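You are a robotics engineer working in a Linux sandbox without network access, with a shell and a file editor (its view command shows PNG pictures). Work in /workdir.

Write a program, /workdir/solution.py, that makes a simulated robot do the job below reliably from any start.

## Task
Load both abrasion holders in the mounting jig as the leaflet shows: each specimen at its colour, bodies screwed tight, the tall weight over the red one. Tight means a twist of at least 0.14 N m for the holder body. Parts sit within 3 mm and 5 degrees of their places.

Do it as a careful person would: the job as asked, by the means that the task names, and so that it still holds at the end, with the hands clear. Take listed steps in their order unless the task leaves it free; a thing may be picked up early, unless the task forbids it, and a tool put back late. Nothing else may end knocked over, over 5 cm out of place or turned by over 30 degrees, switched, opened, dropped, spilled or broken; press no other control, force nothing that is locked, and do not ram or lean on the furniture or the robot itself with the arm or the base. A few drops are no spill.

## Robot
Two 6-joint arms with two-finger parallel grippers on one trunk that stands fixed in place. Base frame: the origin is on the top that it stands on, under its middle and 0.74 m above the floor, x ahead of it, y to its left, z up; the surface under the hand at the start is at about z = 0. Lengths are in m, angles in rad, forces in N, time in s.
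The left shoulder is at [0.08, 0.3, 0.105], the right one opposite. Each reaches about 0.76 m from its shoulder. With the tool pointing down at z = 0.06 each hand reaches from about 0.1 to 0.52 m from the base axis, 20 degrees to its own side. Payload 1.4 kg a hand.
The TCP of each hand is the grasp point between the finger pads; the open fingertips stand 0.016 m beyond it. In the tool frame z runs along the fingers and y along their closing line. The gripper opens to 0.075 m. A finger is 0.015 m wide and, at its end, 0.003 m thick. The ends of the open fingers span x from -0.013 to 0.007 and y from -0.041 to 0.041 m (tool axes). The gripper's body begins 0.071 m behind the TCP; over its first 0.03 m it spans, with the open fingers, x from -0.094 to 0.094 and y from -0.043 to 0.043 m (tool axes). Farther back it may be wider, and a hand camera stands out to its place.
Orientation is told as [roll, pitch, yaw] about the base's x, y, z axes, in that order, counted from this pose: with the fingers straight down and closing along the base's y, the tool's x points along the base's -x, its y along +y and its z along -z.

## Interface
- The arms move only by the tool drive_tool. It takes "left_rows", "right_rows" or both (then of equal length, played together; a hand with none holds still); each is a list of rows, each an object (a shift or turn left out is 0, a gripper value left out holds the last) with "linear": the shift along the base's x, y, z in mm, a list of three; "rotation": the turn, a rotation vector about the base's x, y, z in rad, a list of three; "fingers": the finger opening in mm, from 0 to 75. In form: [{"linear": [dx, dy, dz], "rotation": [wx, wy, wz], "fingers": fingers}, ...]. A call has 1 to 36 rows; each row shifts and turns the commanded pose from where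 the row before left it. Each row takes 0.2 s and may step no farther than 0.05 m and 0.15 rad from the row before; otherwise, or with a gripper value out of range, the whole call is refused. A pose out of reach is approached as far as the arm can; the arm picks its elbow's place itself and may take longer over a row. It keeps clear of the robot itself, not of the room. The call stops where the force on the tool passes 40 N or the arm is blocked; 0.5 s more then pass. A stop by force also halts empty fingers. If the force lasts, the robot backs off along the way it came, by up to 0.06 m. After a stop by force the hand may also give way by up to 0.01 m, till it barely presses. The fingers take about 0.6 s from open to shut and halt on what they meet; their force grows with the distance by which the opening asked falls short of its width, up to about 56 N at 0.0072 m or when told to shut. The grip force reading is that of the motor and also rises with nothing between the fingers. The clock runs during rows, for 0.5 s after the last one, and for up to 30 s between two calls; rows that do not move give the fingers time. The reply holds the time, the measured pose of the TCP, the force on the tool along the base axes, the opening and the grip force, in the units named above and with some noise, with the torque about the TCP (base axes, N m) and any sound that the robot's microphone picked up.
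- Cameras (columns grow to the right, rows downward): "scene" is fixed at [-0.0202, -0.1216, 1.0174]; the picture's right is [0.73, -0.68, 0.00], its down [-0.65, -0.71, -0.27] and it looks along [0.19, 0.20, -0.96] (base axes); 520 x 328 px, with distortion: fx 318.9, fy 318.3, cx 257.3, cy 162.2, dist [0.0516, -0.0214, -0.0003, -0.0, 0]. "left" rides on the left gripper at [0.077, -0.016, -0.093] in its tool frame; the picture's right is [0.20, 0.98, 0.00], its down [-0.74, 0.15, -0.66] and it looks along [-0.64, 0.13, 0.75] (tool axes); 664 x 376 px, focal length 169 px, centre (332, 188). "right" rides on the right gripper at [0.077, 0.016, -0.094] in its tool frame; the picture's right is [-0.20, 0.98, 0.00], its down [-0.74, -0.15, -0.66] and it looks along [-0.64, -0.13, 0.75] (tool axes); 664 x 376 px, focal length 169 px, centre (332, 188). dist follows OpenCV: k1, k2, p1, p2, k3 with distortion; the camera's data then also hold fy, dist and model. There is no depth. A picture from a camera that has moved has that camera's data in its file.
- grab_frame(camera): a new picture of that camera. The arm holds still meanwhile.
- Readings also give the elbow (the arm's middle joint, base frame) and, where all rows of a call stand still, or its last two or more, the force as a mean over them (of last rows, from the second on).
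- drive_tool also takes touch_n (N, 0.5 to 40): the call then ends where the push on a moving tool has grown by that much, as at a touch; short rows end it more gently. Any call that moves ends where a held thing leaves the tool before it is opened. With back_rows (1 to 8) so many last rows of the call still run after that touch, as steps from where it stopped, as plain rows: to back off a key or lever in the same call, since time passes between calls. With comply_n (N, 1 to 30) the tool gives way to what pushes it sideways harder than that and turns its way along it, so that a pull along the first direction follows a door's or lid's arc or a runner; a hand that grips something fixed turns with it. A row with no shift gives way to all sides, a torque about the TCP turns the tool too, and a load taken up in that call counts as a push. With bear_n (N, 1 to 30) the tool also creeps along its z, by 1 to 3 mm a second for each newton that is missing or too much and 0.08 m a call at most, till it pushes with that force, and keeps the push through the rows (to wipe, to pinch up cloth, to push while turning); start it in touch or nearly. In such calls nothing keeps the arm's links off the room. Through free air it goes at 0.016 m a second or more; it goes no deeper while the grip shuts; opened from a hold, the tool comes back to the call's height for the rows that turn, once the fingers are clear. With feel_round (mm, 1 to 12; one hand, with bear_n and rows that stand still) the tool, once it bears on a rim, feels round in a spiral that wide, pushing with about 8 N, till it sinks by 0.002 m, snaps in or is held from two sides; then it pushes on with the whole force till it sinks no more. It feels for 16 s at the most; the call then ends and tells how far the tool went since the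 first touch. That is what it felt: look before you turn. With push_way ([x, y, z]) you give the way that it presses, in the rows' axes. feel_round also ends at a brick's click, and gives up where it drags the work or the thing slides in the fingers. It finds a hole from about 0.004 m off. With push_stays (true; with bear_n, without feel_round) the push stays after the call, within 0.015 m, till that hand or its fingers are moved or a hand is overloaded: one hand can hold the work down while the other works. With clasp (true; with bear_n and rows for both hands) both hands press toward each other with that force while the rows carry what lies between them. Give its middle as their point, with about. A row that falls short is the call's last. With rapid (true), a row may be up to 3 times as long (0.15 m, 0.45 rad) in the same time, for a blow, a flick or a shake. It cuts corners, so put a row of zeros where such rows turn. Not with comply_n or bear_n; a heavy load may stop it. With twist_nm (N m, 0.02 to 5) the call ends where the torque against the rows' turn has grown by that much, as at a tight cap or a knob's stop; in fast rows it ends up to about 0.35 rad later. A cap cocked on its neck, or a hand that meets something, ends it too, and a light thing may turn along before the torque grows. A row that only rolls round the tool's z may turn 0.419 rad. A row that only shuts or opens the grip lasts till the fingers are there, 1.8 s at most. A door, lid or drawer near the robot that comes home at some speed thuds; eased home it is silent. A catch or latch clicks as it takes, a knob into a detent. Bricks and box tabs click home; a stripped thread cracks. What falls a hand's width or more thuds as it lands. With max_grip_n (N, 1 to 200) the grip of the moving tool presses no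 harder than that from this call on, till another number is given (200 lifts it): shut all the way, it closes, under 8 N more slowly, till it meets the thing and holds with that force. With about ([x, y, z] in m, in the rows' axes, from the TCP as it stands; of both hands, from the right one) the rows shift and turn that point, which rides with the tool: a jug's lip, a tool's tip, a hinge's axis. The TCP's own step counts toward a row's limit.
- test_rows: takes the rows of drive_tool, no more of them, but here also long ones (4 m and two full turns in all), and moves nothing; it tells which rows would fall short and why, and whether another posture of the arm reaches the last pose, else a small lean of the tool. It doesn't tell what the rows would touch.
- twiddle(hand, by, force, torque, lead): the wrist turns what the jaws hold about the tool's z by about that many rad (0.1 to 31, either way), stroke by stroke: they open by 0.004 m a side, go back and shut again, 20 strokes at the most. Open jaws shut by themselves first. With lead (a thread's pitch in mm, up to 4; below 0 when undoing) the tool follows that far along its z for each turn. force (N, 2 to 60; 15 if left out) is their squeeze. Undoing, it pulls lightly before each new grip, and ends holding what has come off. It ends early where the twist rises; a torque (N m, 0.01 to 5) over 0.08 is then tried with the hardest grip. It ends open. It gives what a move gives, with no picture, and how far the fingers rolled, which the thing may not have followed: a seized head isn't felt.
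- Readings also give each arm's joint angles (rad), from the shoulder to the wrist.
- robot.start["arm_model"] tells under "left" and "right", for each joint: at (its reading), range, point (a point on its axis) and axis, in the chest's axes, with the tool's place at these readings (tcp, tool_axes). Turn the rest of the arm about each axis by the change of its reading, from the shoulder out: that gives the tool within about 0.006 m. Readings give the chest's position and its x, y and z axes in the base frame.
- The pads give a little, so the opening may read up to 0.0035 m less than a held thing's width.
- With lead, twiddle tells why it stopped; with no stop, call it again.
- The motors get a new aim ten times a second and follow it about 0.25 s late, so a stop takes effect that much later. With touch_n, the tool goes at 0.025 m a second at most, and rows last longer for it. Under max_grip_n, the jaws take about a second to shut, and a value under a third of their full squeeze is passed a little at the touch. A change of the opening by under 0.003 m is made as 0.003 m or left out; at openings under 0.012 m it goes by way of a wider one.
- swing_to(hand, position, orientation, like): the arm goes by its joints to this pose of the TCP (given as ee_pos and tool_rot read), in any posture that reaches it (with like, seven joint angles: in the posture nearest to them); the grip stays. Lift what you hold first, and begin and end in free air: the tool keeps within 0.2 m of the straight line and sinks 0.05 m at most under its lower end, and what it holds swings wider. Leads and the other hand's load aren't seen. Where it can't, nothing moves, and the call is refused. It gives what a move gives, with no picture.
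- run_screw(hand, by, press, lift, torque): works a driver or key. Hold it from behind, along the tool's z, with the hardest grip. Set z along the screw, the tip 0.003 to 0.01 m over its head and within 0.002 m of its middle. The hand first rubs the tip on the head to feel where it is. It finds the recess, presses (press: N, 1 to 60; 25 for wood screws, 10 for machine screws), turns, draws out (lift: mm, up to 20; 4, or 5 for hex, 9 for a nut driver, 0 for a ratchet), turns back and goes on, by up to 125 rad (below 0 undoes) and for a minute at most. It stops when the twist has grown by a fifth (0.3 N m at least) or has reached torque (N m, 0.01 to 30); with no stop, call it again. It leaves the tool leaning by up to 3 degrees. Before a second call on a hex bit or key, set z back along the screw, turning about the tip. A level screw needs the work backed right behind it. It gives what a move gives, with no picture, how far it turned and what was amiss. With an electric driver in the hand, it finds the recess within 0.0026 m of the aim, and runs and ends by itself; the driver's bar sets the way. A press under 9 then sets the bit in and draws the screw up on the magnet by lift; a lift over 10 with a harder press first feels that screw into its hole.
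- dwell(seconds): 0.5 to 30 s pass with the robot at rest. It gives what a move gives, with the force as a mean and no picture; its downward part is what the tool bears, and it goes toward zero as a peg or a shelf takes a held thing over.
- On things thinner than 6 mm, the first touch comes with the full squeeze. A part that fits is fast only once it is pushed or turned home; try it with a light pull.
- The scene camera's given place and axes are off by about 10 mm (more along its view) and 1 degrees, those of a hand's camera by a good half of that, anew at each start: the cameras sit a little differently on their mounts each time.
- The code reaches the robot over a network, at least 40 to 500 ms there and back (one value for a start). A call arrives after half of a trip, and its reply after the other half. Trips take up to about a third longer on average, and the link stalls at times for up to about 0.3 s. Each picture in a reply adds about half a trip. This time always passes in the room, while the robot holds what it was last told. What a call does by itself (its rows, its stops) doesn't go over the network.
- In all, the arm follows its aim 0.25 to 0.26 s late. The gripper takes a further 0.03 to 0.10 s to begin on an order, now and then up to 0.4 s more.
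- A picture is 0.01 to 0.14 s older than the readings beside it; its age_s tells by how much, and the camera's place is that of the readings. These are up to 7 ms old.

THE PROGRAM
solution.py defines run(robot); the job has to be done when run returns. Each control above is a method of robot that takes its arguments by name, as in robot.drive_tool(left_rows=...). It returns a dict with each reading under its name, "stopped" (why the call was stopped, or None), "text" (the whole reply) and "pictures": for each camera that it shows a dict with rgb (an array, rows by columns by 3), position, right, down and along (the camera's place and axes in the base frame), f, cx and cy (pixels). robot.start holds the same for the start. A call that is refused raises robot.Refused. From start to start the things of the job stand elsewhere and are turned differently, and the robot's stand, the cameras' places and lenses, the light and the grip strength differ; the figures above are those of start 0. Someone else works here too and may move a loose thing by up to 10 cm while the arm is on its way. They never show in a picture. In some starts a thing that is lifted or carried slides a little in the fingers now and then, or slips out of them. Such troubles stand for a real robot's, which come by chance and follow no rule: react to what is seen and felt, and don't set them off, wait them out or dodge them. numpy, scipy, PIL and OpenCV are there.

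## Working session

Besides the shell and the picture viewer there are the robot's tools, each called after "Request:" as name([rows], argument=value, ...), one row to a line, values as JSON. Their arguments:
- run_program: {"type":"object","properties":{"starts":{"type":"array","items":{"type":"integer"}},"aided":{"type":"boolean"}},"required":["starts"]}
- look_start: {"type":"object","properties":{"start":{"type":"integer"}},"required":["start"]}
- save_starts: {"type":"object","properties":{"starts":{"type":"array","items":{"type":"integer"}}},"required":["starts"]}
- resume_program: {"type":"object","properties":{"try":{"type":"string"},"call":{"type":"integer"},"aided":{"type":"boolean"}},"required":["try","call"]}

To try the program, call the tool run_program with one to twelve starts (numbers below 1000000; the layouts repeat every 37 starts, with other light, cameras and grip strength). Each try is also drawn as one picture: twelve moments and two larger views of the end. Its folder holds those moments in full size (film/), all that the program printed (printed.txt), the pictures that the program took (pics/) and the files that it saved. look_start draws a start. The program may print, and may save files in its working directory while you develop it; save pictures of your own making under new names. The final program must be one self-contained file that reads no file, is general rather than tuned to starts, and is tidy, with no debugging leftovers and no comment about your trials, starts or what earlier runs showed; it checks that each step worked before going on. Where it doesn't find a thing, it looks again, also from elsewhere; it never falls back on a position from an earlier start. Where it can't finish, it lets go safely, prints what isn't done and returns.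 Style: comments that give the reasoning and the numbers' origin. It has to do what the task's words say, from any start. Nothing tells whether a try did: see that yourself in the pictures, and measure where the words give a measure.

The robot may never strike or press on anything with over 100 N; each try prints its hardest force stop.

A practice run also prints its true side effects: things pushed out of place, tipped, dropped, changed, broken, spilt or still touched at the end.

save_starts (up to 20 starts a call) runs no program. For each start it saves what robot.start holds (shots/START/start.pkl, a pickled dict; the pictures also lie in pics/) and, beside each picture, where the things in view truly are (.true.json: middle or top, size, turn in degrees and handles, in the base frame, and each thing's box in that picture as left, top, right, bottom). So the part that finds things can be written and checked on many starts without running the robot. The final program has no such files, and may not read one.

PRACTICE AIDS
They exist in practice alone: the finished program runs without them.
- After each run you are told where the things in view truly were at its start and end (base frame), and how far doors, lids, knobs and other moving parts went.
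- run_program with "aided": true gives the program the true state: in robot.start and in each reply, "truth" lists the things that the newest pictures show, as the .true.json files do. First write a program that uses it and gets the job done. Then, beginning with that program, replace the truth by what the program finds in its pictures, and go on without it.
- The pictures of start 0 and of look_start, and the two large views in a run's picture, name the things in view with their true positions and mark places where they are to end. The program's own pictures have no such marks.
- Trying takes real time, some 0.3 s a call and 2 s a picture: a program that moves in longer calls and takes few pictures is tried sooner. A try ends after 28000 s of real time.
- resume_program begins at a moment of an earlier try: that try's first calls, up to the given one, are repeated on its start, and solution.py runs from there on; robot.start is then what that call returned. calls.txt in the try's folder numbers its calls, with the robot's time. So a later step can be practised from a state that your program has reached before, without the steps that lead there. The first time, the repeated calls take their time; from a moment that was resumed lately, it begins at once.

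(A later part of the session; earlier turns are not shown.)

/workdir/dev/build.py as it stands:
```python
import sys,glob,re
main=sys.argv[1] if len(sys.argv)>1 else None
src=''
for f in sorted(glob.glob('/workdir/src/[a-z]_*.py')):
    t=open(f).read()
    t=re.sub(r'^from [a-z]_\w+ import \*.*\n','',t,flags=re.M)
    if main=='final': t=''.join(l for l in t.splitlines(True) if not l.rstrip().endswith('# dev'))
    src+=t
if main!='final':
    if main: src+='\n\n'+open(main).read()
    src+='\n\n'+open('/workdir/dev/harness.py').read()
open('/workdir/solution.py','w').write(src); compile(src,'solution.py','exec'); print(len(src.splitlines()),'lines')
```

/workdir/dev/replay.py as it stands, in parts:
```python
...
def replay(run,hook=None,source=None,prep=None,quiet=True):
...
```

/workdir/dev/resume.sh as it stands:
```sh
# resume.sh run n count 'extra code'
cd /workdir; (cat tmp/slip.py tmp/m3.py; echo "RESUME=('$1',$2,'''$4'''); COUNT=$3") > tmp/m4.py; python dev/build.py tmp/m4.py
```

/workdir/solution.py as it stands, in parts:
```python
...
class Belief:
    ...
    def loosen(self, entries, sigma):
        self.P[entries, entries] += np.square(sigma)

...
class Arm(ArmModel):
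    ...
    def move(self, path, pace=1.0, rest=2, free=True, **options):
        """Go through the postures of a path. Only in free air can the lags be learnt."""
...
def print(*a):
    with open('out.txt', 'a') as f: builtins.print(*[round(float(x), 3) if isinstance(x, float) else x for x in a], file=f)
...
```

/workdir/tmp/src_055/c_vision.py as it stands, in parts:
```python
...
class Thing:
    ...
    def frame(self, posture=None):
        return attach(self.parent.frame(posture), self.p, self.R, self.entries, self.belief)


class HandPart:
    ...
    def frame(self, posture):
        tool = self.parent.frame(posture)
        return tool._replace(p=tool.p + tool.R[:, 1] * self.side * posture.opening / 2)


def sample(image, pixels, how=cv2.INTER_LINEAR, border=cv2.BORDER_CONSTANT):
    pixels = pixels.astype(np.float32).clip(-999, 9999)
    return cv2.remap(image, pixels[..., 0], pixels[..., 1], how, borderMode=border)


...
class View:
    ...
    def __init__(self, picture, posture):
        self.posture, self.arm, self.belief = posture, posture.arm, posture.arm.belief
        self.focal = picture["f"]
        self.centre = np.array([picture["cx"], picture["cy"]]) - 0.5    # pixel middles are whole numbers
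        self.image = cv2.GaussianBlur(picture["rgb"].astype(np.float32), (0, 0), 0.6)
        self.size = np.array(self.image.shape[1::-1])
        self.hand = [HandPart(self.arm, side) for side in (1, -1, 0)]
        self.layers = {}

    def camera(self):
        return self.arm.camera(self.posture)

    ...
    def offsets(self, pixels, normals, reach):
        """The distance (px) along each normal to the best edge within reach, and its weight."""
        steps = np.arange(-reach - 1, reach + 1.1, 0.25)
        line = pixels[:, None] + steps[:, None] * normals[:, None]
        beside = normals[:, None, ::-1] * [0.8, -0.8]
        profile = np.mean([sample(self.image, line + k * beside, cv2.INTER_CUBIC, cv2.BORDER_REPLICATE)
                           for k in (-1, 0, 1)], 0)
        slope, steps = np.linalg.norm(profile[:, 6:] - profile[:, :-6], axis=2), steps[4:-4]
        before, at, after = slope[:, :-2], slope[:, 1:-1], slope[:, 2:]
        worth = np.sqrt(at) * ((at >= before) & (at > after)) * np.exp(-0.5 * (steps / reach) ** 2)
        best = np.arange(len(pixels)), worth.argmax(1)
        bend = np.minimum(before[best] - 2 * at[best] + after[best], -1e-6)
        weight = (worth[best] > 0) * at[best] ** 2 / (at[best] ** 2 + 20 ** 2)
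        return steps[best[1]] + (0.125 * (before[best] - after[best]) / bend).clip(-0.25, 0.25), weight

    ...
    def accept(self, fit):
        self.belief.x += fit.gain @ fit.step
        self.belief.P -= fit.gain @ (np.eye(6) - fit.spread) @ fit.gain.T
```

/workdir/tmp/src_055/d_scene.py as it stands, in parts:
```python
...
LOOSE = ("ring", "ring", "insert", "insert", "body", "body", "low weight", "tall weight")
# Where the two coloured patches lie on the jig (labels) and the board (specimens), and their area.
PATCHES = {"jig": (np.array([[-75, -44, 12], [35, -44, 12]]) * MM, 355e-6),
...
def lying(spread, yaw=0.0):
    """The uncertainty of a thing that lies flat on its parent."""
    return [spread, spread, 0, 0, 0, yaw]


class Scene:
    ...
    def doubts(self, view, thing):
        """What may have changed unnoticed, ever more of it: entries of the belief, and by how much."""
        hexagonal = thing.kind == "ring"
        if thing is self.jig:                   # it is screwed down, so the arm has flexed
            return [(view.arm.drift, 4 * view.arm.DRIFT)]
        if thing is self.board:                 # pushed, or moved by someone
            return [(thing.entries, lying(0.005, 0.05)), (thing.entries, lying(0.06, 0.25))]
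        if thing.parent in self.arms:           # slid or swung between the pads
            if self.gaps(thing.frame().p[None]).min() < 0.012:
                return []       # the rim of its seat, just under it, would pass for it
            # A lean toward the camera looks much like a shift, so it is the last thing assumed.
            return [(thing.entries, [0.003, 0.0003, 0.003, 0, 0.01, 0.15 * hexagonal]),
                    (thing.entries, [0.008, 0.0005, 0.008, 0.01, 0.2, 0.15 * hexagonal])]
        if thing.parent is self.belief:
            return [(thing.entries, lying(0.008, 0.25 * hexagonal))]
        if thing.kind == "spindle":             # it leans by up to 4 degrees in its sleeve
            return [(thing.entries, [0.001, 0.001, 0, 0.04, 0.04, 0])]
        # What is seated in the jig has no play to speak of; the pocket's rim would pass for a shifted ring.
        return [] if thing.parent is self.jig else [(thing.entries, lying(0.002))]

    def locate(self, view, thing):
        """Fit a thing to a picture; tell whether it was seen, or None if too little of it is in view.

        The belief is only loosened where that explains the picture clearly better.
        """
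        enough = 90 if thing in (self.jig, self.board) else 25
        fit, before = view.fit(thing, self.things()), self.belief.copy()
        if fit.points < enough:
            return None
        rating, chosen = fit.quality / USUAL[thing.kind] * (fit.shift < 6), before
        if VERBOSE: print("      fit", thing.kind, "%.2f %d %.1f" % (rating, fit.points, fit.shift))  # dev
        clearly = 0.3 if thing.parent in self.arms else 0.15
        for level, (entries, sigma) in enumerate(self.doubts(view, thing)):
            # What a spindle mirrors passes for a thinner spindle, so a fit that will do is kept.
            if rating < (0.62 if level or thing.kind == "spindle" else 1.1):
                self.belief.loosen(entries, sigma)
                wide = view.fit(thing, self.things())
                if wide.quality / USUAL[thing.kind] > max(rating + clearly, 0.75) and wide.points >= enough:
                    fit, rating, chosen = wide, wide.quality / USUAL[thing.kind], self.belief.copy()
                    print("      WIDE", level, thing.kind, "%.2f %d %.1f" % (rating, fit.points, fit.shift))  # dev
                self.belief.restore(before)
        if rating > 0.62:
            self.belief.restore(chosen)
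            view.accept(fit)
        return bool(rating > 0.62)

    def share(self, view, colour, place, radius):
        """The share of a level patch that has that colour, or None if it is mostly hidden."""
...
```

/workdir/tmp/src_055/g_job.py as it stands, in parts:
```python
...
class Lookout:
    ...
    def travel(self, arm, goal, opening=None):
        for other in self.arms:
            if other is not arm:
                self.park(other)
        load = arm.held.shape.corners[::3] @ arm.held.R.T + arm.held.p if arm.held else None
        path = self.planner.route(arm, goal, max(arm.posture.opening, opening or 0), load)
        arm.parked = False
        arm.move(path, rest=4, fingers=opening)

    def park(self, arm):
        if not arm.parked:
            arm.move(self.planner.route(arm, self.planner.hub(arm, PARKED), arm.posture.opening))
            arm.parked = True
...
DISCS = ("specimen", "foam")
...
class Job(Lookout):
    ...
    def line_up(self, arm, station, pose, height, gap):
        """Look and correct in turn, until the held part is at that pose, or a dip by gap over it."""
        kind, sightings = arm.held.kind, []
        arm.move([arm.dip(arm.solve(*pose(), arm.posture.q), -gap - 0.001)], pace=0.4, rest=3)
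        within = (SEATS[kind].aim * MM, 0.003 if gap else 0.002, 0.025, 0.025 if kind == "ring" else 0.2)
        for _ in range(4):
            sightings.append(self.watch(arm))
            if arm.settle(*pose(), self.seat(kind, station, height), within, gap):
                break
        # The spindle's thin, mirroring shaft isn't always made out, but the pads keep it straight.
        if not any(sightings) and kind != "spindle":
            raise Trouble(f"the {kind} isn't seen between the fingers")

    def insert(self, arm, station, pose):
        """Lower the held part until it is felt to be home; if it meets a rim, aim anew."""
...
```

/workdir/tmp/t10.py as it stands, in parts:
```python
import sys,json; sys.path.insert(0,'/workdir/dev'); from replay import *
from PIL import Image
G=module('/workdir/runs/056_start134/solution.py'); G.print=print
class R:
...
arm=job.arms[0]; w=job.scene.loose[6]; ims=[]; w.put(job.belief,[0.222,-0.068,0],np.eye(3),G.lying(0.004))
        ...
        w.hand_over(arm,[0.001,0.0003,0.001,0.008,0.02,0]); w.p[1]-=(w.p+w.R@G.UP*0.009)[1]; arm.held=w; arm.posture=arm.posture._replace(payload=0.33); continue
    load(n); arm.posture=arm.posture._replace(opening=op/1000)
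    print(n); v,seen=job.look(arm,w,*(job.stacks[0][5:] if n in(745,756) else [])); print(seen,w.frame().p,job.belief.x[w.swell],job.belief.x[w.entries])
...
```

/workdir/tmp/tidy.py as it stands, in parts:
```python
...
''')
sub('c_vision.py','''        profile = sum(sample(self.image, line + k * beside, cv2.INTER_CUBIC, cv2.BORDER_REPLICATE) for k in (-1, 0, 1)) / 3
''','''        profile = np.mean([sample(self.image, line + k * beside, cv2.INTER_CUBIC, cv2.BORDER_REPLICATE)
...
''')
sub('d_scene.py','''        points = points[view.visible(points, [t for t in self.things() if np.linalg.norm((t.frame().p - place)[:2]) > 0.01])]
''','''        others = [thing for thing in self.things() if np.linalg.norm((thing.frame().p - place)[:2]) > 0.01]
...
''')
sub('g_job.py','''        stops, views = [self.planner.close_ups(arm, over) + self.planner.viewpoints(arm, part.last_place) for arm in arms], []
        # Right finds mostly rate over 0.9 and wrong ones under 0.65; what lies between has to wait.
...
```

View /workdir/tmp/a1.png

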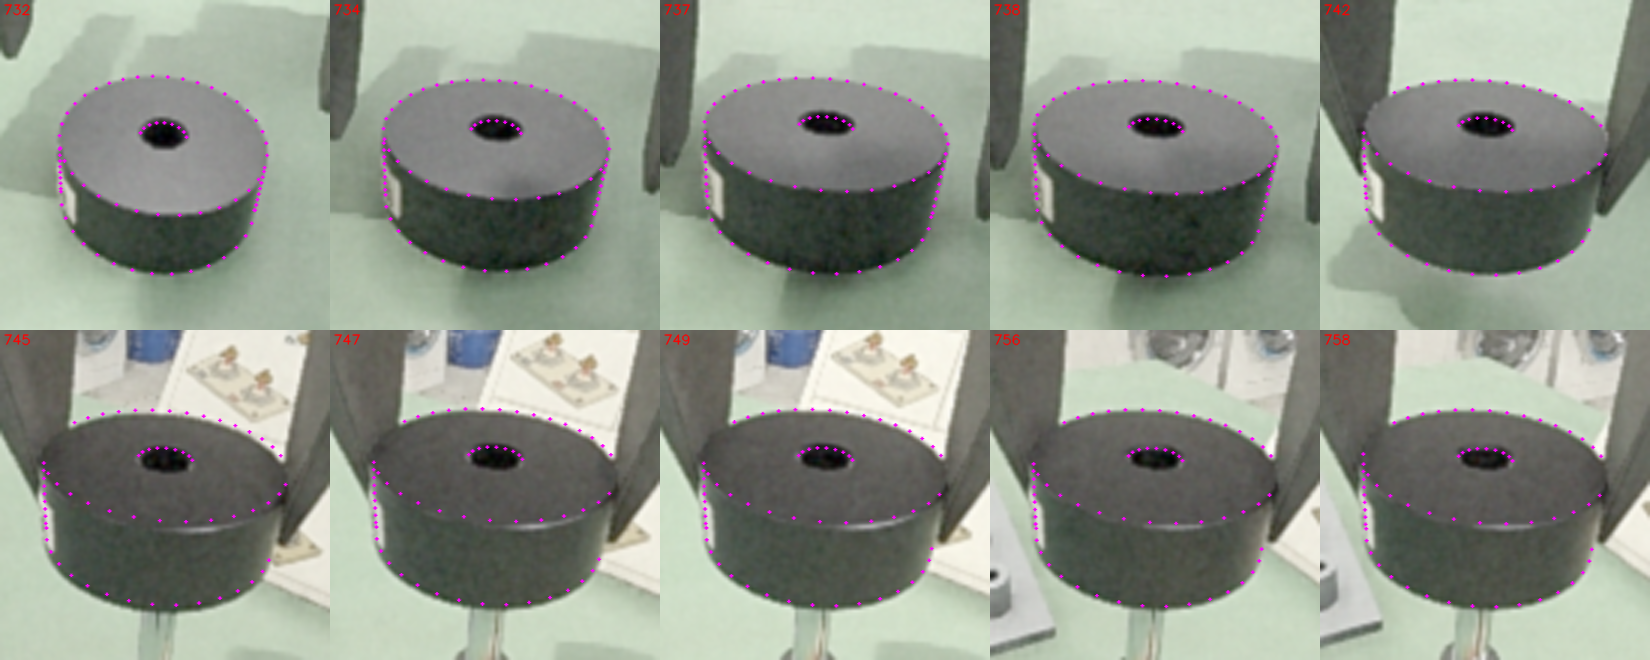

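```bash
cd /workdir; cat > tmp/ed1.py <<'EOF'
def sub(f,a,b):
    p='/workdir/src/'+f; t=open(p).read(); assert t.count(a)==1,(f,a,t.count(a)); open(p,'w').write(t.replace(a,b))
sub('c_vision.py','''        self.layers = {}

    def camera''','''        self.layers = {}
        self.placed = False     # whether the jig or the board has shown where the camera is

    def camera''')
sub('d_scene.py','''        hexagonal = thing.kind == "ring"
        if thing is self.jig:                   # it is screwed down, so the arm has flexed
            return [(view.arm.drift, 4 * view.arm.DRIFT)]
''','''        hexagonal, flexed = thing.kind == "ring", [(view.arm.drift, 4 * view.arm.DRIFT)]
        if thing is self.jig:                   # it is screwed down, so the arm has flexed
            return flexed
''')
sub('d_scene.py','''        if thing.kind == "spindle":             # it leans by up to 4 degrees in its sleeve
            return [(thing.entries, [0.001, 0.001, 0, 0.04, 0.04, 0])]
        # What is seated in the jig has no play to speak of; the pocket's rim would pass for a shifted ring.
        return [] if thing.parent is self.jig else [(thing.entries, lying(0.002))]
''','''        if thing.kind == "spindle":             # it leans by up to 4 degrees in its sleeve
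            return [(thing.entries, [0.001, 0.001, 0, 0.04, 0.04, 0])]
        if thing.parent is self.jig:
            return []       # it has no play to speak of, and the pocket's rim would pass for a shifted ring
        # A disc may have been nudged on its pedestal, but an unchecked camera is more likely off.
        unchecked = thing.parent is self.board and not view.placed
        return unchecked * flexed + [(thing.entries, lying(0.002))]
''')
sub('d_scene.py','''            view.accept(fit)
        return bool(rating > 0.62)
''','''            view.accept(fit)
            view.placed |= thing in (self.jig, self.board)
        return bool(rating > 0.62)
''')
sub('g_job.py','''        arm.move(path, rest=4, fingers=opening)

''','''        arm.move(path, rest=4, fingers=opening)
        if arm.held:    # the pads are soft: on the way it creeps by about half a millimetre and degree
            self.belief.loosen(arm.held.entries, [0.0005, 0.0001, 0.0005, 0.008, 0.008, 0.008])

''')
sub('g_job.py','''        # The spindle's thin, mirroring shaft isn't always made out, but the pads keep it straight.
        if not any(sightings) and kind != "spindle":
''','''        # The spindle's thin, mirroring shaft isn't always made out, but the pads keep it straight.
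        # A disc that shows badly from four headings is risked, as tamping will tell if it is in.
        if not (any(sightings) or kind == "spindle" or kind in DISCS and len(self.planner.shunned) > 2):
''')
EOF
python tmp/ed1.py; python dev/build.py tmp/m1.py; cp solution.py tmp/new.py
sed -e "s#/workdir/runs/056_start134/solution.py#/workdir/tmp/new.py#" -e "s#^    load(n); #    n==745 and job.belief.loosen(w.entries,[0.0005,0.0001,0.0005,0.008,0.008,0.008]); load(n); #" tmp/t10.py > tmp/t11.py; python tmp/t11.py 750 2>&1 | grep -v "fit board" | tail -22
cat > tmp/t12.py <<'EOF'
import sys; sys.path.insert(0,'/workdir/dev'); from replay import *
def hook(G,v,t,good,n):
    if n>118: raise End()
    if n>=114 and t.kind=='specimen': print(n,good,t.frame().p*1000,G.JOB.belief.x[t.swell],G.JOB.belief.x[t.entries][:2]*1000,G.JOB.belief.x[v.arm.drift]*1000)
def prep(G): G.print=lambda *a: print(*a) if G.N>=114 else None
replay('056_start134',hook,'/workdir/tmp/new.py',prep)
EOF
python tmp/t12.py
```

```text
2241 lines
745
      fit jig 1.15 115 2.6
      fit low weight 0.73 63 3.6
      fit spindle 1.48 83 1.4
[True, True] [0.426 0.153 0.164] [0.004] [ 0.001  0.     0.    -0.002 -0.016  0.002]
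747
      fit jig 1.15 115 0.9
      fit low weight 0.75 64 1.0
[True] [0.426 0.153 0.15 ] [0.005] [ 0.001  0.     0.    -0.003 -0.017  0.003]
749
      fit jig 1.17 115 1.1
      fit low weight 0.78 64 0.6
[True] [0.426 0.152 0.15 ] [0.005] [ 0.001  0.     0.    -0.003 -0.017  0.003]
756
      fit jig 1.21 103 1.5
      fit low weight 0.82 65 0.2
      fit spindle 1.45 72 1.1
[True, True] [0.426 0.152 0.155] [0.004] [ 0.001  0.     0.    -0.003 -0.017  0.003]
758
      fit jig 1.22 103 1.2
      fit low weight 0.82 65 0.1
[True] [0.426 0.152 0.148] [0.005] [ 0.001  0.     0.    -0.003 -0.017  0.003]
log ends at 85
```

```bash
cd /workdir; python - <<'EOF'
t=open('/workdir/tmp/new.py').read().replace("if arm.held:    # the pads","if False:    # the pads")
t=t.replace("""np.mean([sample(self.image, line + k * beside, cv2.INTER_CUBIC, cv2.BORDER_REPLICATE)
                           for k in (-1, 0, 1)], 0)""","""np.mean([sample(self.image, line + k * beside, cv2.INTER_CUBIC, cv2.BORDER_REPLICATE) for k in (-1, 0, 1)], 0)""")
open('/workdir/tmp/new2.py','w').write(t)
EOF
sed -i 's#tmp/new.py#tmp/new2.py#; s/if n>118/if n>125/' tmp/t12.py; python tmp/t12.py
```

```text
      fit specimen 0.55 56 5.5
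      WIDE 0 specimen 0.98 56 3.1
114 True [592.76  371.214  20.   ] [-0.012] [ 0.652 -0.325] [-0.233 -7.761 -6.047 -9.385  3.515 -2.825]
      fit specimen 0.70 55 3.3
116 True [594.443 371.345  20.   ] [-0.013] [-0.459  0.41 ] [-0.691 -0.639  0.204 -2.83   1.367 -0.995]
      fit specimen 0.87 55 2.0
118 True [594.178 371.427  20.   ] [-0.013] [-0.343  0.215] [-0.604 -1.065 -0.402 -2.485  0.909 -0.418]
      settle left [ 4.9  1.9 -2.1 -0.3 -6.4  0.7]
      settle left [ 0.5  0.8 -2.4 -4.6 12.4 -0.7]
      settle left [ 5.   1.1  0.9 -3.6 -6.3  3.7]
      settle left [ 4.5  0.6  0.2 -6.4 -5.8  2.6]
      settle left [ 2.5  0.3 -2.  -6.5  3.7 -3. ]
log ends at 123
```

```bash
cd /workdir; python dev/stats.py 056_start119 056_start121 056_start134 056_start136 | cut -c1-150; awk '/ck .*spindle/{f=1} f{print}' runs/056_start119/out.txt | grep -v "fit jig\|fit board\|settle" | cut -c1-140 | sed -n 1,100p | grep -A14 -B4 "^spindle:\|^tall weight:"; cat tmp/m3.py; grep "== ck" runs/054_start54/out.txt | tr '\n' ' '
```

```text
056_start119 806
  SLIP call 621 (+1, 2.0s) w=17 rise 32 side 3 rows 7 
  SLIP call 742 (+1, 2.0s) w=52 rise 55 side 10 rows 6 stopped in row 6 (
     after 742 tall loading weight [ 0.441 -0.086  0.016] tilt 0
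056_start121 854
056_start134 815
  MOVED 429 low loading weight [ 0.268 -0.09   0.01 ] tilt 0
056_start136 820
  SLIP call 714 (+1, 3.0s) w=17 rise 37 side 4 rows 7 stopped in row 7 (
     after 714 holder spindle [0.529 0.302 0.07 ] tilt 9
      fit spindle 1.57 108 1.5
      fit spindle 1.49 108 1.0
      fit spindle 1.48 108 0.7
   gripped spindle 0.017 54.1
spindle: the spindle has slipped out of the fingers
   fallen spindle 1.1 [0.402 0.374 0.01 ] 0
  choose spindle 0 left 0.475 take 0.446 tilt 0.12 0 0.008 None
      fit spindle 1.32 106 0.9
      fit spindle 1.27 105 3.0
      fit spindle 1.57 106 0.6
      fit spindle 1.43 108 1.0
      fit spindle 1.42 108 0.7
   gripped spindle 0.017 53.8
      fit spindle 1.11 100 1.1
      fit spindle 1.01 100 1.2
      fit spindle 1.06 100 0.6
      fit spindle 1.06 99 0.6
    dipped spindle 51.905 [-0.456  0.388] [ 0.006 -0.009] [-1.7, 0.8, -0.4]
    dipped spindle 36.083 [-0.284  0.079] [-0.004 -0.003] [6.7, -2.1, 1.6]
--
      fit tall weight 1.12 84 1.5
      fit tall weight 0.99 83 2.4
      fit tall weight 0.98 84 1.2
   gripped tall weight 0.052 53.4
tall weight: the left arm was stopped: stopped in row 6 (left hand): the held thing left the tool; the commanded pose is now the measured on
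   fallen tall weight 1.12 [ 0.431 -0.085  0.   ] 0
  choose tall weight 1 left 1.118 take 0.858 tilt 0.36 0 0.008 None
      fit tall weight 1.16 84 1.2
      fit tall weight 1.08 84 5.0
      fit tall weight 1.03 84 1.2
      fit tall weight 1.01 84 1.8
      fit tall weight 1.03 84 1.1
   gripped tall weight 0.053 53.0
      fit tall weight 0.93 65 1.7
      fit tall weight 0.82 67 0.8
      fit spindle 1.10 84 1.1
      fit tall weight 0.85 67 0.6
      fit tall weight 0.86 67 0.5
    dipped tall weight 123.444 [ 0.628 -0.841] [0.01 0.  ] [-2.9, 2.1, -4.2]
VERBOSE=True
def run(robot):
    run_name,n,extra=RESUME
    if ',' in run_name:   # several candidates run:n -> the one whose arms stand as now
        c=[(a.split(':')[0],int(a.split(':')[1])) for a in run_name.split(',')]
        run_name,n=min(c,key=lambda x:sum(np.abs(a.chain.forward(a.posture.q)[0]-robot.start[a.name+'_ee_pos']).sum() for a in restore(*x).arms)); print('resuming',run_name,n)
    job=restore(run_name,n); S=job.scene
    for arm in job.arms: arm.reply=robot.start
    exec(extra,globals(),locals())
    steps=[(p,s) for p,s in job.plan] if hasattr(job,'plan') else [(p,s) for p,s in old_steps(job)]
    try:
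        for part,s in steps[:COUNT]:
            checkpoint(job,(part.kind,s)); job.load(part,s); truth(part.kind.split()[0])
        builtins.print('DONE')
    except Trouble as t:
        builtins.print('GAVE UP',part.kind,s,t)
    checkpoint(job,'end')
def old_steps(job):
    done=[p for st in job.stacks for p in st]; out=[]
    every=list(job.steps())
    for i in range(0,14,2):
        left=[p for p,_ in every[i:i+2] if p not in done]
        free=[s for s in (0,1) if len(job.stacks[s])<=i//2]
        out+=list(zip(left,free))
    return out
== ck 54 ('ring', 0) == ck 114 ('ring', 1) == ck 143 ('specimen', 0) == ck 187 ('specimen', 1) == ck 224 ('foam', 0) == ck 273 ('foam', 1) == ck 311 ('insert', 0) == ck 341 ('insert', 1) == ck 371 ('body', 0) == ck 485 ('body', 1) == ck 595 ('spindle', 0) == ck 623 ('spindle', 1) == ck 656 ('low weight', 0) == ck 691 ('tall weight', 1) == ck 721 end 
```

```bash
cd /workdir; sh dev/resume.sh 054_start54 311 4 'SLIPS.update({("insert",0):0.6,("insert",1):"hover",("body",0):0.6,("body",1):"hover"})'
```

```text
2294 lines
```

Request:
resume_program(try="054_start54", call=311, aided=true)

```text
start 54: the program ran to its end; ended at 1720 s after 593 calls; force stops 0; side effects: none; picture: runs/057_start54/film.png
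truly, at the start (base frame, m): holder ring middle [0.304, 0.181, 0.008], turned 65.0 degrees; blue specimen disc middle [0.42, 0.069, 0.021], turned -88.0 degrees; foam disc middle [0.48, 0.071, 0.022], turned -88.0 degrees; holder insert middle [0.411, -0.211, 0.01], turned -167.0 degrees; holder spindle middle [0.423, -0.053, 0.058], turned -88.0 degrees; low loading weight middle [0.524, -0.509, 0.01], turned 177.0 degrees; holder ring middle [0.262, -0.013, 0.008], turned 90.0 degrees; red specimen disc middle [0.421, 0.009, 0.021], turned -88.0 degrees; foam disc middle [0.481, 0.011, 0.022], turned -88.0 degrees; holder insert middle [0.166, -0.494, 0.01], turned 85.0 degrees; holder spindle middle [0.483, -0.051, 0.058], turned -88.0 degrees; tall loading weight middle [0.392, -0.497, 0.016], turned 140.0 degrees; holder body middle [0.181, -0.137, 0.024], turned 95.0 degrees; holder body middle [0.427, -0.299, 0.024], turned 44.0 degrees; leaflet middle [0.629, -0.19, 0.133], turned -90.0 degrees; specimen board middle [0.451, 0.01, 0.017], turned -88.0 degrees
truly, at the end (base frame, m): holder ring middle [0.34, -0.135, 0.02], turned 28.0 degrees; holder spindle middle [0.423, -0.053, 0.058], turned -88.0 degrees; low loading weight middle [0.524, -0.509, 0.01], turned 177.0 degrees; holder ring middle [0.34, -0.245, 0.02], turned 28.0 degrees; holder insert middle [0.34, -0.245, 0.029], turned 161.0 degrees; tall loading weight middle [0.392, -0.497, 0.016], turned 140.0 degrees; holder body middle [0.34, -0.135, 0.045], turned -6.0 degrees; holder body middle [0.34, -0.245, 0.045], turned 49.0 degrees; specimen board middle [0.451, 0.01, 0.017], turned -88.0 degrees; leaflet middle [0.629, -0.19, 0.133], turned -90.0 degrees
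DONE
calls 593 pictures 130 real 1854s cpu 754s
```

```bash
cd /workdir; grep -v "fit \|settle\|turned" runs/057_start54/out.txt | cut -c1-160
```

```text
== ck 311 ('insert', 0)
  choose insert 0 right 0.572 take 0.565 tilt 0.0 0 0.008 None
   gripped insert 0.013 47.7
  ** SLIP insert [ 0.368 -0.164  0.049]
      TRUE holder insert {'centre': [0.404, -0.157, 0.017], 'yaw': -125.0, 'tilt': 25, 'foot_top_z': [-0.004, 0.037]}
      TRUE holder insert {'centre': [0.166, -0.494, 0.01], 'yaw': 85.0, 'tilt': 0, 'foot_top_z': [0.0, 0.02]}
insert: the insert has slipped out of the fingers
   fallen insert 0.63 [ 0.39  -0.16   0.008] 23
   fallen insert 0.56 [ 0.328 -0.138  0.02 ] 0
   fallen insert 0.65 [ 0.389 -0.159  0.007] 25
   fallen insert 0.65 [ 0.39  -0.159  0.007] 25
   fallen insert 0.63 [ 0.498 -0.175  0.013] 37
   fallen insert 0.61 [ 0.504 -0.224  0.011] 37
   fallen insert 0.58 [ 0.496 -0.212  0.018] 37
   fallen insert 0.57 [ 0.481 -0.023  0.024] 28
   fallen insert 0.7 [ 0.511 -0.237  0.004] 37
   fallen insert 0.65 [ 0.39  -0.159  0.007] 25
insert: no arm can take the insert to its place
   fallen insert 0.57 [ 0.33  -0.135  0.009] 36
   fallen insert 0.53 [ 0.391 -0.159  0.007] 26
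   fallen insert 0.62 [ 0.391 -0.162  0.007] 26
   fallen insert 0.53 [ 0.331 -0.135  0.009] 36
   fallen insert 0.52 [ 0.162 -0.143  0.024] 0
   fallen insert 0.62 [ 0.391 -0.162  0.007] 26
   fallen insert 0.61 [ 0.331 -0.135  0.012] 36
   fallen insert 0.52 [ 0.162 -0.143  0.024] 0
   fallen insert 0.73 [ 0.392 -0.159  0.007] 26
   fallen insert 0.53 [ 0.514 -0.021  0.008] 46
   fallen insert 0.51 [ 0.162 -0.143  0.024] 0
  choose insert 0 right 0.801 take 0.542 tilt 0.36 0 0.008 None
   gripped insert 0.013 49.6
    dipped insert 10.743 [-0.982 -0.039] [0.002 0.006] [-3.6, -2.5, 2.3]
    wrung insert 6.219 [2.027 0.353] [-0.012 -0.001] [-3.8, -2.9, 2.1]
    placed insert 6.5 0.0
      TRUE holder insert {'centre': [0.34, -0.135, 0.045], 'yaw': -96.0, 'tilt': 4, 'foot_top_z': [0.034, 0.057]}
      TRUE holder insert {'centre': [0.166, -0.494, 0.01], 'yaw': 85.0, 'tilt': 0, 'foot_top_z': [0.0, 0.02]}
== ck 512 ('insert', 1)
  choose insert 1 right 0.564 take 0.564 tilt 0.0 0 0.008 None
   gripped insert 0.013 48.8
  ** SLIP insert [ 0.33  -0.244  0.047]
      TRUE holder insert {'centre': [0.341, -0.135, 0.029], 'yaw': -109.0, 'tilt': 0, 'foot_top_z': [0.019, 0.039]}
      TRUE holder insert {'centre': [0.34, -0.245, 0.029], 'yaw': 164.0, 'tilt': 0, 'foot_top_z': [0.019, 0.039]}
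insert: the insert has slipped out of the fingers
   fallen insert 0.8 [ 0.331 -0.247  0.023] 5
insert: no arm can take the insert to its place
   fallen insert 0.92 [ 0.332 -0.246  0.019] 0
      TRUE holder insert {'centre': [0.341, -0.135, 0.029], 'yaw': -109.0, 'tilt': 0, 'foot_top_z': [0.019, 0.039]}
      TRUE holder insert {'centre': [0.34, -0.245, 0.029], 'yaw': 164.0, 'tilt': 0, 'foot_top_z': [0.019, 0.039]}
== ck 566 ('body', 0)
  choose body 0 right 0.0 take 0.0 tilt 0.0 0 0.008 None
   gripped body 0.023 47.8
  ** SLIP body [ 0.266 -0.126  0.052]
      TRUE holder body {'centre': [0.265, -0.092, 0.032], 'yaw': 52.0, 'tilt': 19, 'foot_top_z': [-0.003, 0.066]}
      TRUE holder body {'centre': [0.427, -0.299, 0.024], 'yaw': 44.0, 'tilt': 0, 'foot_top_z': [0.0, 0.048]}
body: the body has slipped out of the fingers
   fallen body 0.87 [ 0.264 -0.093  0.007] 19
  choose body 0 right 0.213 take 0.161 tilt -0.12 0 0.008 None
   gripped body 0.023 47.9
body: the right arm was stopped: stopped in row 6 (right hand): the held thing left the tool; the commanded pose is now the measured one
   fallen body 0.91 [ 0.26  -0.092  0.008] 17
  choose body 0 right 0.192 take 0.169 tilt 0.0 0 0.008 None
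body: things don't lie as they did
   fallen body 1.0 [ 0.162 -0.074 -0.001] 0
   fallen body 0.52 [ 0.321 -0.132  0.009] 6
  choose body 0 right 0.037 take 0.015 tilt 0.0 0 0.008 None
   gripped body 0.023 47.8
    dipped body 11.302 [-1.288 -0.652] [-0.003  0.01 ] [-3.8, -4.3, 0.3]
    placed body 11.404 0.128
   stroke left 0.285 2.225
      TRUE holder body {'centre': [0.34, -0.135, 0.045], 'yaw': -6.0, 'tilt': 0, 'foot_top_z': [0.021, 0.069]}
      TRUE holder body {'centre': [0.427, -0.299, 0.024], 'yaw': 44.0, 'tilt': 0, 'foot_top_z': [0.0, 0.048]}
== ck 787 ('body', 1)
  choose body 1 right 0.001 take 0.0 tilt 0.0 0 0.008 None
   gripped body 0.023 48.3
  ** SLIP body [ 0.33  -0.247  0.045]
      TRUE holder body {'centre': [0.34, -0.135, 0.045], 'yaw': -6.0, 'tilt': 0, 'foot_top_z': [0.021, 0.069]}
      TRUE holder body {'centre': [0.34, -0.245, 0.048], 'yaw': 50.0, 'tilt': 0, 'foot_top_z': [0.024, 0.072]}
body: the body has slipped out of the fingers
   fallen body 1.03 [ 0.331 -0.247  0.023] 0
   stroke right 2.3 3.3
      TRUE holder body {'centre': [0.34, -0.135, 0.045], 'yaw': -6.0, 'tilt': 0, 'foot_top_z': [0.021, 0.069]}
      TRUE holder body {'centre': [0.34, -0.245, 0.045], 'yaw': 49.0, 'tilt': 0, 'foot_top_z': [0.021, 0.069]}
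== ck 904 end
```

```bash
cd /workdir; python dev/build.py final && python dev/lint.py; cp -r src tmp/src_058; cp solution.py tmp/solution_058.py
```

```text
2136 lines
unused in frame ['posture']
never used run
0 lines > 120 []
```

Request:
run_program(starts=[201,202,203,204,205,206], aided=false)

```text
start 201: the program ran to its end; ended at 1099 s after 761 calls; force stops 0; side effects: none; picture: runs/058_start201/film.png
truly, at the start (base frame, m): holder ring middle [0.234, 0.02, 0.008], turned -52.0 degrees; blue specimen disc middle [0.362, 0.123, 0.021], turned -89.0 degrees; foam disc middle [0.422, 0.124, 0.022], turned -89.0 degrees; holder insert middle [0.212, -0.073, 0.01], turned 89.0 degrees; holder spindle middle [0.364, 0.001, 0.058], turned -89.0 degrees; low loading weight middle [0.424, -0.386, 0.01], turned 92.0 degrees; holder ring middle [0.165, 0.212, 0.008], turned 35.0 degrees; red specimen disc middle [0.363, 0.063, 0.021], turned -89.0 degrees; foam disc middle [0.423, 0.065, 0.022], turned -89.0 degrees; holder insert middle [0.239, -0.163, 0.01], turned 53.0 degrees; holder spindle middle [0.424, 0.003, 0.058], turned -89.0 degrees; tall loading weight middle [0.505, -0.52, 0.016], turned -35.0 degrees; holder body middle [0.285, -0.333, 0.024], turned 70.0 degrees; holder body middle [0.308, -0.515, 0.024], turned -30.0 degrees; leaflet middle [0.574, -0.164, 0.133], turned -92.0 degrees; specimen board middle [0.393, 0.064, 0.017], turned -89.0 degrees
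truly, at the end (base frame, m): holder ring middle [0.34, -0.245, 0.02], turned -92.0 degrees; blue specimen disc middle [0.341, -0.135, 0.015], turned -122.0 degrees; foam disc middle [0.341, -0.135, 0.017], turned -122.0 degrees; holder spindle middle [0.34, -0.245, 0.094], turned -120.0 degrees; low loading weight middle [0.34, -0.135, 0.111], turned 129.0 degrees; holder ring middle [0.34, -0.135, 0.02], turned -32.0 degrees; red specimen disc middle [0.34, -0.245, 0.015], turned -133.0 degrees; holder insert middle [0.341, -0.244, 0.029], turned 13.0 degrees; holder spindle middle [0.34, -0.135, 0.094], turned -90.0 degrees; tall loading weight middle [0.34, -0.245, 0.116], turned 1.0 degrees; holder body middle [0.34, -0.135, 0.045], turned 115.0 degrees; holder body middle [0.34, -0.245, 0.045], turned 25.0 degrees
ring: things don't lie as they did
Both holders are loaded.

start 202: the program ran to its end; ended at 1087 s after 684 calls; force stops 0; side effects: none; picture: runs/058_start202/film.png
truly, at the start (base frame, m): holder ring middle [0.304, 0.181, 0.008], turned 65.0 degrees; blue specimen disc middle [0.42, 0.069, 0.021], turned -88.0 degrees; foam disc middle [0.48, 0.071, 0.022], turned -88.0 degrees; holder insert middle [0.411, -0.211, 0.01], turned -167.0 degrees; holder spindle middle [0.423, -0.053, 0.058], turned -88.0 degrees; low loading weight middle [0.524, -0.509, 0.01], turned 177.0 degrees; holder ring middle [0.262, -0.013, 0.008], turned 90.0 degrees; red specimen disc middle [0.421, 0.009, 0.021], turned -88.0 degrees; foam disc middle [0.481, 0.011, 0.022], turned -88.0 degrees; holder spindle middle [0.483, -0.051, 0.058], turned -88.0 degrees; tall loading weight middle [0.392, -0.497, 0.016], turned 140.0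 degrees; holder body middle [0.181, -0.137, 0.024], turned 95.0 degrees; holder body middle [0.427, -0.299, 0.024], turned 44.0 degrees; leaflet middle [0.629, -0.19, 0.133], turned -90.0 degrees; specimen board middle [0.451, 0.01, 0.017], turned -88.0 degrees
truly, at the end (base frame, m): holder ring middle [0.34, -0.135, 0.02], turned 28.0 degrees; blue specimen disc middle [0.34, -0.136, 0.015], turned -108.0 degrees; foam disc middle [0.34, -0.135, 0.017], turned -122.0 degrees; holder insert middle [0.339, -0.135, 0.029], turned -143.0 degrees; holder spindle middle [0.34, -0.245, 0.094], turned -113.0 degrees; low loading weight middle [0.34, -0.135, 0.111], turned -131.0 degrees; holder ring middle [0.34, -0.245, 0.02], turned 28.0 degrees; red specimen disc middle [0.34, -0.245, 0.015], turned -130.0 degrees; foam disc middle [0.339, -0.245, 0.017], turned 132.0 degrees; holder insert middle [0.339, -0.244, 0.029], turned 141.0 degrees; holder spindle middle [0.34, -0.135, 0.094], turned -97.0 degrees; tall loading weight middle [0.34, -0.244, 0.116], turned 178.0 degrees; holder body middle [0.34, -0.135, 0.045], turned 65.0 degrees; holder body middle [0.34, -0.245, 0.044], turned 35.0 degrees
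Both holders are loaded.

start 203: the program ran to its end; ended at 1105 s after 745 calls; force stops 0; side effects: none; picture: runs/058_start203/film.png
truly, at the start (base frame, m): holder ring middle [0.351, 0.461, 0.008], turned -88.0 degrees; blue specimen disc middle [0.357, 0.279, 0.021], turned -80.0 degrees; foam disc middle [0.416, 0.289, 0.022], turned -80.0 degrees; holder insert middle [0.248, -0.214, 0.01], turned 60.0 degrees; holder spindle middle [0.378, 0.159, 0.058], turned -80.0 degrees; low loading weight middle [0.468, -0.236, 0.01], turned 73.0 degrees; holder ring middle [0.233, 0.003, 0.008], turned 82.0 degrees; red specimen disc middle [0.368, 0.22, 0.021], turned -80.0 degrees; foam disc middle [0.427, 0.23, 0.022], turned -80.0 degrees; holder insert middle [0.392, -0.34, 0.01], turned 43.0 degrees; holder spindle middle [0.437, 0.169, 0.058], turned -80.0 degrees; tall loading weight middle [0.345, -0.264, 0.016], turned 81.0 degrees; holder body middle [0.433, -0.01, 0.024], turned -92.0 degrees; holder body middle [0.181, -0.081, 0.024], turned 18.0 degrees; specimen board middle [0.397, 0.225, 0.017], turned -80.0 degrees; leaflet middle [0.622, 0.018, 0.133], turned -91.0 degrees
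truly, at the end (base frame, m): holder ring middle [0.34, 0.065, 0.02], turned -152.0 degrees; holder spindle middle [0.34, -0.045, 0.094], turned -105.0 degrees; low loading weight middle [0.34, 0.065, 0.111], turned 110.0 degrees; holder ring middle [0.34, -0.045, 0.02], turned 28.0 degrees; holder spindle middle [0.34, 0.065, 0.094], turned -98.0 degrees; tall loading weight middle [0.34, -0.045, 0.116], turned 117.0 degrees; holder body middle [0.34, 0.065, 0.045], turned -93.0 degrees; holder body middle [0.34, -0.045, 0.045], turned 9.0 degrees; specimen board middle [0.397, 0.225, 0.017], turned -80.0 degrees
Both holders are loaded.

start 204: the program ran to its end; ended at 1262 s after 780 calls; force stops 0; side effects: none; picture: runs/058_start204/film.png
truly, at the start (base frame, m): holder ring middle [0.277, 0.33, 0.008], turned 168.0 degrees; blue specimen disc middle [0.413, 0.22, 0.021], turned -90.0 degrees; foam disc middle [0.473, 0.22, 0.022], turned -90.0 degrees; holder insert middle [0.326, -0.27, 0.01], turned 35.0 degrees; holder spindle middle [0.414, 0.098, 0.058], turned -90.0 degrees; low loading weight middle [0.427, -0.288, 0.01], turned 121.0 degrees; holder ring middle [0.139, 0.116, 0.008], turned 112.0 degrees; red specimen disc middle [0.414, 0.16, 0.021], turned -90.0 degrees; foam disc middle [0.474, 0.16, 0.022], turned -90.0 degrees; holder insert middle [0.417, -0.143, 0.01], turned -134.0 degrees; holder spindle middle [0.474, 0.098, 0.058], turned -90.0 degrees; tall loading weight middle [0.395, -0.411, 0.016], turned -135.0 degrees; holder body middle [0.204, -0.147, 0.024], turned -15.0 degrees; holder body middle [0.207, -0.45, 0.024], turned -157.0 degrees; specimen board middle [0.444, 0.16, 0.017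], turned -90.0 degrees; leaflet middle [0.623, -0.044, 0.133], turned -89.0 degrees
truly, at the end (base frame, m): holder spindle middle [0.34, -0.035, 0.094], turned -83.0 degrees; low loading weight middle [0.34, -0.035, 0.111], turned 166.0 degrees; holder ring middle [0.34, -0.145, 0.02], turned 28.0 degrees; holder spindle middle [0.34, -0.145, 0.094], turned -117.0 degrees; tall loading weight middle [0.339, -0.145, 0.116], turned -85.0 degrees; holder body middle [0.34, -0.035, 0.045], turned 32.0 degrees; holder body middle [0.34, -0.145, 0.044], turned -98.0 degrees
foam: the left hand doesn't get to where it should be
Both holders are loaded.

start 205: the program ran to its end; ended at 1195 s after 774 calls; force stops 1, the hardest at 40 N; side effects: none; picture: runs/058_start205/film.png
truly, at the start (base frame, m): blue specimen disc middle [0.42, 0.192, 0.021], turned -110.0 degrees; foam disc middle [0.477, 0.171, 0.022], turned -110.0 degrees; holder insert middle [0.462, -0.084, 0.01], turned 43.0 degrees; holder spindle middle [0.379, 0.077, 0.058], turned -110.0 degrees; low loading weight middle [0.37, -0.289, 0.01], turned 91.0 degrees; holder ring middle [0.219, 0.216, 0.008], turned -8.0 degrees; red specimen disc middle [0.4, 0.135, 0.021], turned -110.0 degrees; foam disc middle [0.457, 0.115, 0.022], turned -110.0 degrees; holder insert middle [0.449, -0.167, 0.01], turned 159.0 degrees; holder spindle middle [0.436, 0.057, 0.058], turned -110.0 degrees; tall loading weight middle [0.469, -0.385, 0.016], turned -99.0 degrees; holder body middle [0.207, -0.381, 0.024], turned 76.0 degrees; holder body middle [0.193, -0.223, 0.024], turned 170.0 degrees; specimen board middle [0.428, 0.125, 0.017], turned -110.0 degrees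; leaflet middle [0.629, -0.09, 0.133], turned -90.0 degrees
truly, at the end (base frame, m): holder ring middle [0.34, -0.145, 0.02], turned 88.0 degrees; holder spindle middle [0.34, -0.035, 0.094], turned -143.0 degrees; low loading weight middle [0.34, -0.035, 0.111], turned 128.0 degrees; holder ring middle [0.34, -0.035, 0.02], turned -92.0 degrees; holder spindle middle [0.34, -0.145, 0.094], turned -113.0 degrees; tall loading weight middle [0.34, -0.145, 0.116], turned -54.0 degrees; holder body middle [0.34, -0.145, 0.045], turned 129.0 degrees; holder body middle [0.34, -0.035, 0.045], turned -157.0 degrees
spindle: the left arm was stopped: stopped in row 3 (left hand): the force on the tool passed its limit at 40 N (the readings are from after the stop); the commanded pose is now the measured one
Both holders are loaded.

start 206: the program ran to its end; ended at 1145 s after 788 calls; force stops 0; side effects: none; picture: runs/058_start206/film.png
truly, at the start (base frame, m): holder ring middle [0.161, 0.61, 0.008], turned -171.0 degrees; blue specimen disc middle [0.242, 0.529, 0.021], turned -93.0 degrees; foam disc middle [0.302, 0.526, 0.022], turned -93.0 degrees; holder insert middle [0.262, 0.241, 0.01], turned 18.0 degrees; holder spindle middle [0.236, 0.407, 0.058], turned -93.0 degrees; low loading weight middle [0.314, 0.121, 0.01], turned 76.0 degrees; holder ring middle [0.057, 0.582, 0.008], turned 57.0 degrees; red specimen disc middle [0.239, 0.469, 0.021], turned -93.0 degrees; foam disc middle [0.299, 0.466, 0.022], turned -93.0 degrees; holder insert middle [0.091, -0.002, 0.01], turned 19.0 degrees; holder spindle middle [0.296, 0.404, 0.058], turned -93.0 degrees; tall loading weight middle [0.405, -0.093, 0.016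], turned 20.0 degrees; holder body middle [0.179, 0.066, 0.024], turned -104.0 degrees; holder body middle [0.312, -0.004, 0.024], turned 131.0 degrees; specimen board middle [0.269, 0.468, 0.017], turned -93.0 degrees
truly, at the end (base frame, m): holder ring middle [0.19, 0.265, 0.02], turned -151.0 degrees; holder spindle middle [0.19, 0.265, 0.094], turned -114.0 degrees; low loading weight middle [0.19, 0.265, 0.111], turned 97.0 degrees; holder ring middle [0.19, 0.155, 0.02], turned -91.0 degrees; holder spindle middle [0.19, 0.155, 0.094], turned -158.0 degrees; tall loading weight middle [0.19, 0.156, 0.116], turned 57.0 degrees; holder body middle [0.19, 0.265, 0.045], turned -12.0 degrees; holder body middle [0.19, 0.155, 0.044], turned 100.0 degrees; specimen board middle [0.269, 0.468, 0.017], turned -93.0 degrees; leaflet middle [0.479, 0.21, 0.133], turned -90.0 degrees
Both holders are loaded.
```

```bash
cd /workdir; grep -n swing runs/058_start205/calls.txt; awk '$1>=610 && $1<=720 {printf "%s:%s:%s  ", $1,$2,substr($4,1,5)}' runs/058_start205/calls.txt; echo; python - <<'EOF'
import glob,json,re
calls=[l.split() for l in open('/workdir/runs/058_start205/calls.txt')]
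g=[c[0] for c in calls if c[3]=='grab_frame']
fs=sorted(glob.glob('/workdir/runs/058_start205/pics/*.png'),key=lambda f:int(re.findall(r'(\d+)_\w+\.png',f)[0]))
fs=[f for f in fs if not f.split('/')[-1].startswith('000')]
print(len(g),len(fs))
print([(c,f.split('/')[-1][:-4]) for c,f in zip(g,fs) if 600<int(c)<730])
EOF
```

```text
2:2 2.7 s swing_to
5:5 9.3 s swing_to
686:686 1069.3 s swing_to
610:970.2:drive  611:971.7:drive  612:972.7:drive  613:973.8:drive  614:974.9:drive  615:976.0:drive  616:977.0:drive  617:977.9:drive  618:978.8:drive  619:979.6:drive  620:980.5:drive  621:981.4:drive  622:982.2:drive  623:983.1:drive  624:984.0:drive  625:984.9:drive  626:985.7:drive  627:986.8:drive  628:988.4:drive  629:988.6:grab_  630:990.8:drive  631:992.0:test_  632:992.6:test_  633:997.1:drive  634:997.8:test_  635:1003.9:drive  636:1004.0:grab_  637:1005.7:drive  638:1005.9:grab_  639:1007.8:drive  640:1008.0:grab_  641:1009.6:drive  642:1011.1:drive  643:1011.3:grab_  644:1013.0:drive  645:1013.1:grab_  646:1015.8:drive  647:1017.3:drive  648:1019.4:drive  649:1019.5:grab_  650:1020.6:test_  651:1024.1:drive  652:1024.2:grab_  653:1025.9:drive  654:1026.1:grab_  655:1027.8:drive  656:1029.2:drive  657:1029.4:grab_  658:1031.5:drive  659:1033.1:drive  660:1034.8:drive  661:1035.9:drive  662:1037.5:drive  663:1039.0:drive  664:1039.2:grab_  665:1040.5:test_  666:1041.1:test_  667:1044.6:drive  668:1044.7:grab_  669:1046.6:drive  670:1046.7:grab_  671:1048.8:drive  672:1048.9:grab_  673:1050.7:drive  674:1052.2:drive  675:1052.4:grab_  676:1052.9:grab_  677:1055.8:drive  678:1057.3:drive  679:1059.4:drive  680:1059.5:grab_  681:1060.8:test_  682:1064.6:drive  683:1064.8:grab_  684:1066.3:drive  685:1068.4:drive  686:1069.3:swing  687:1070.3:test_  688:1073.0:drive  689:1073.2:grab_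  690:1075.0:drive  691:1075.2:grab_  692:1076.9:drive  693:1078.3:drive  694:1079.8:drive  695:1081.3:drive  696:1082.8:drive  697:1082.9:grab_  698:1085.0:drive  699:1086.7:drive  700:1088.8:drive  701:1090.4:drive  702:1091.5:drive  703:1093.2:drive  704:1094.6:drive  705:1094.8:grab_  706:1095.9:test_  707:1096.6:test_  708:1104.4:drive  709:1105.7:drive  710:1106.3:test_  711:1110.2:drive  712:1110.3:grab_  713:1112.2:drive  714:1112.3:grab_  715:1114.1:drive  716:1114.3:grab_  717:1116.0:drive  718:1117.5:drive  719:1118.9:drive  720:1119.1:grab_  
177 177
[('601', '654_right'), ('629', '683_right'), ('636', '690_left'), ('638', '692_left'), ('640', '694_left'), ('643', '698_left'), ('645', '700_left'), ('649', '704_left'), ('652', '707_left'), ('654', '709_left'), ('657', '712_left'), ('664', '719_left'), ('668', '723_left'), ('670', '725_left'), ('672', '727_left'), ('675', '730_left'), ('676', '731_left'), ('680', '735_left'), ('683', '739_left'), ('689', '745_left'), ('691', '747_left'), ('697', '753_left'), ('705', '761_left'), ('712', '768_right'), ('714', '770_right'), ('716', '772_right'), ('720', '776_right'), ('724', '781_right'), ('728', '785_right')]
```

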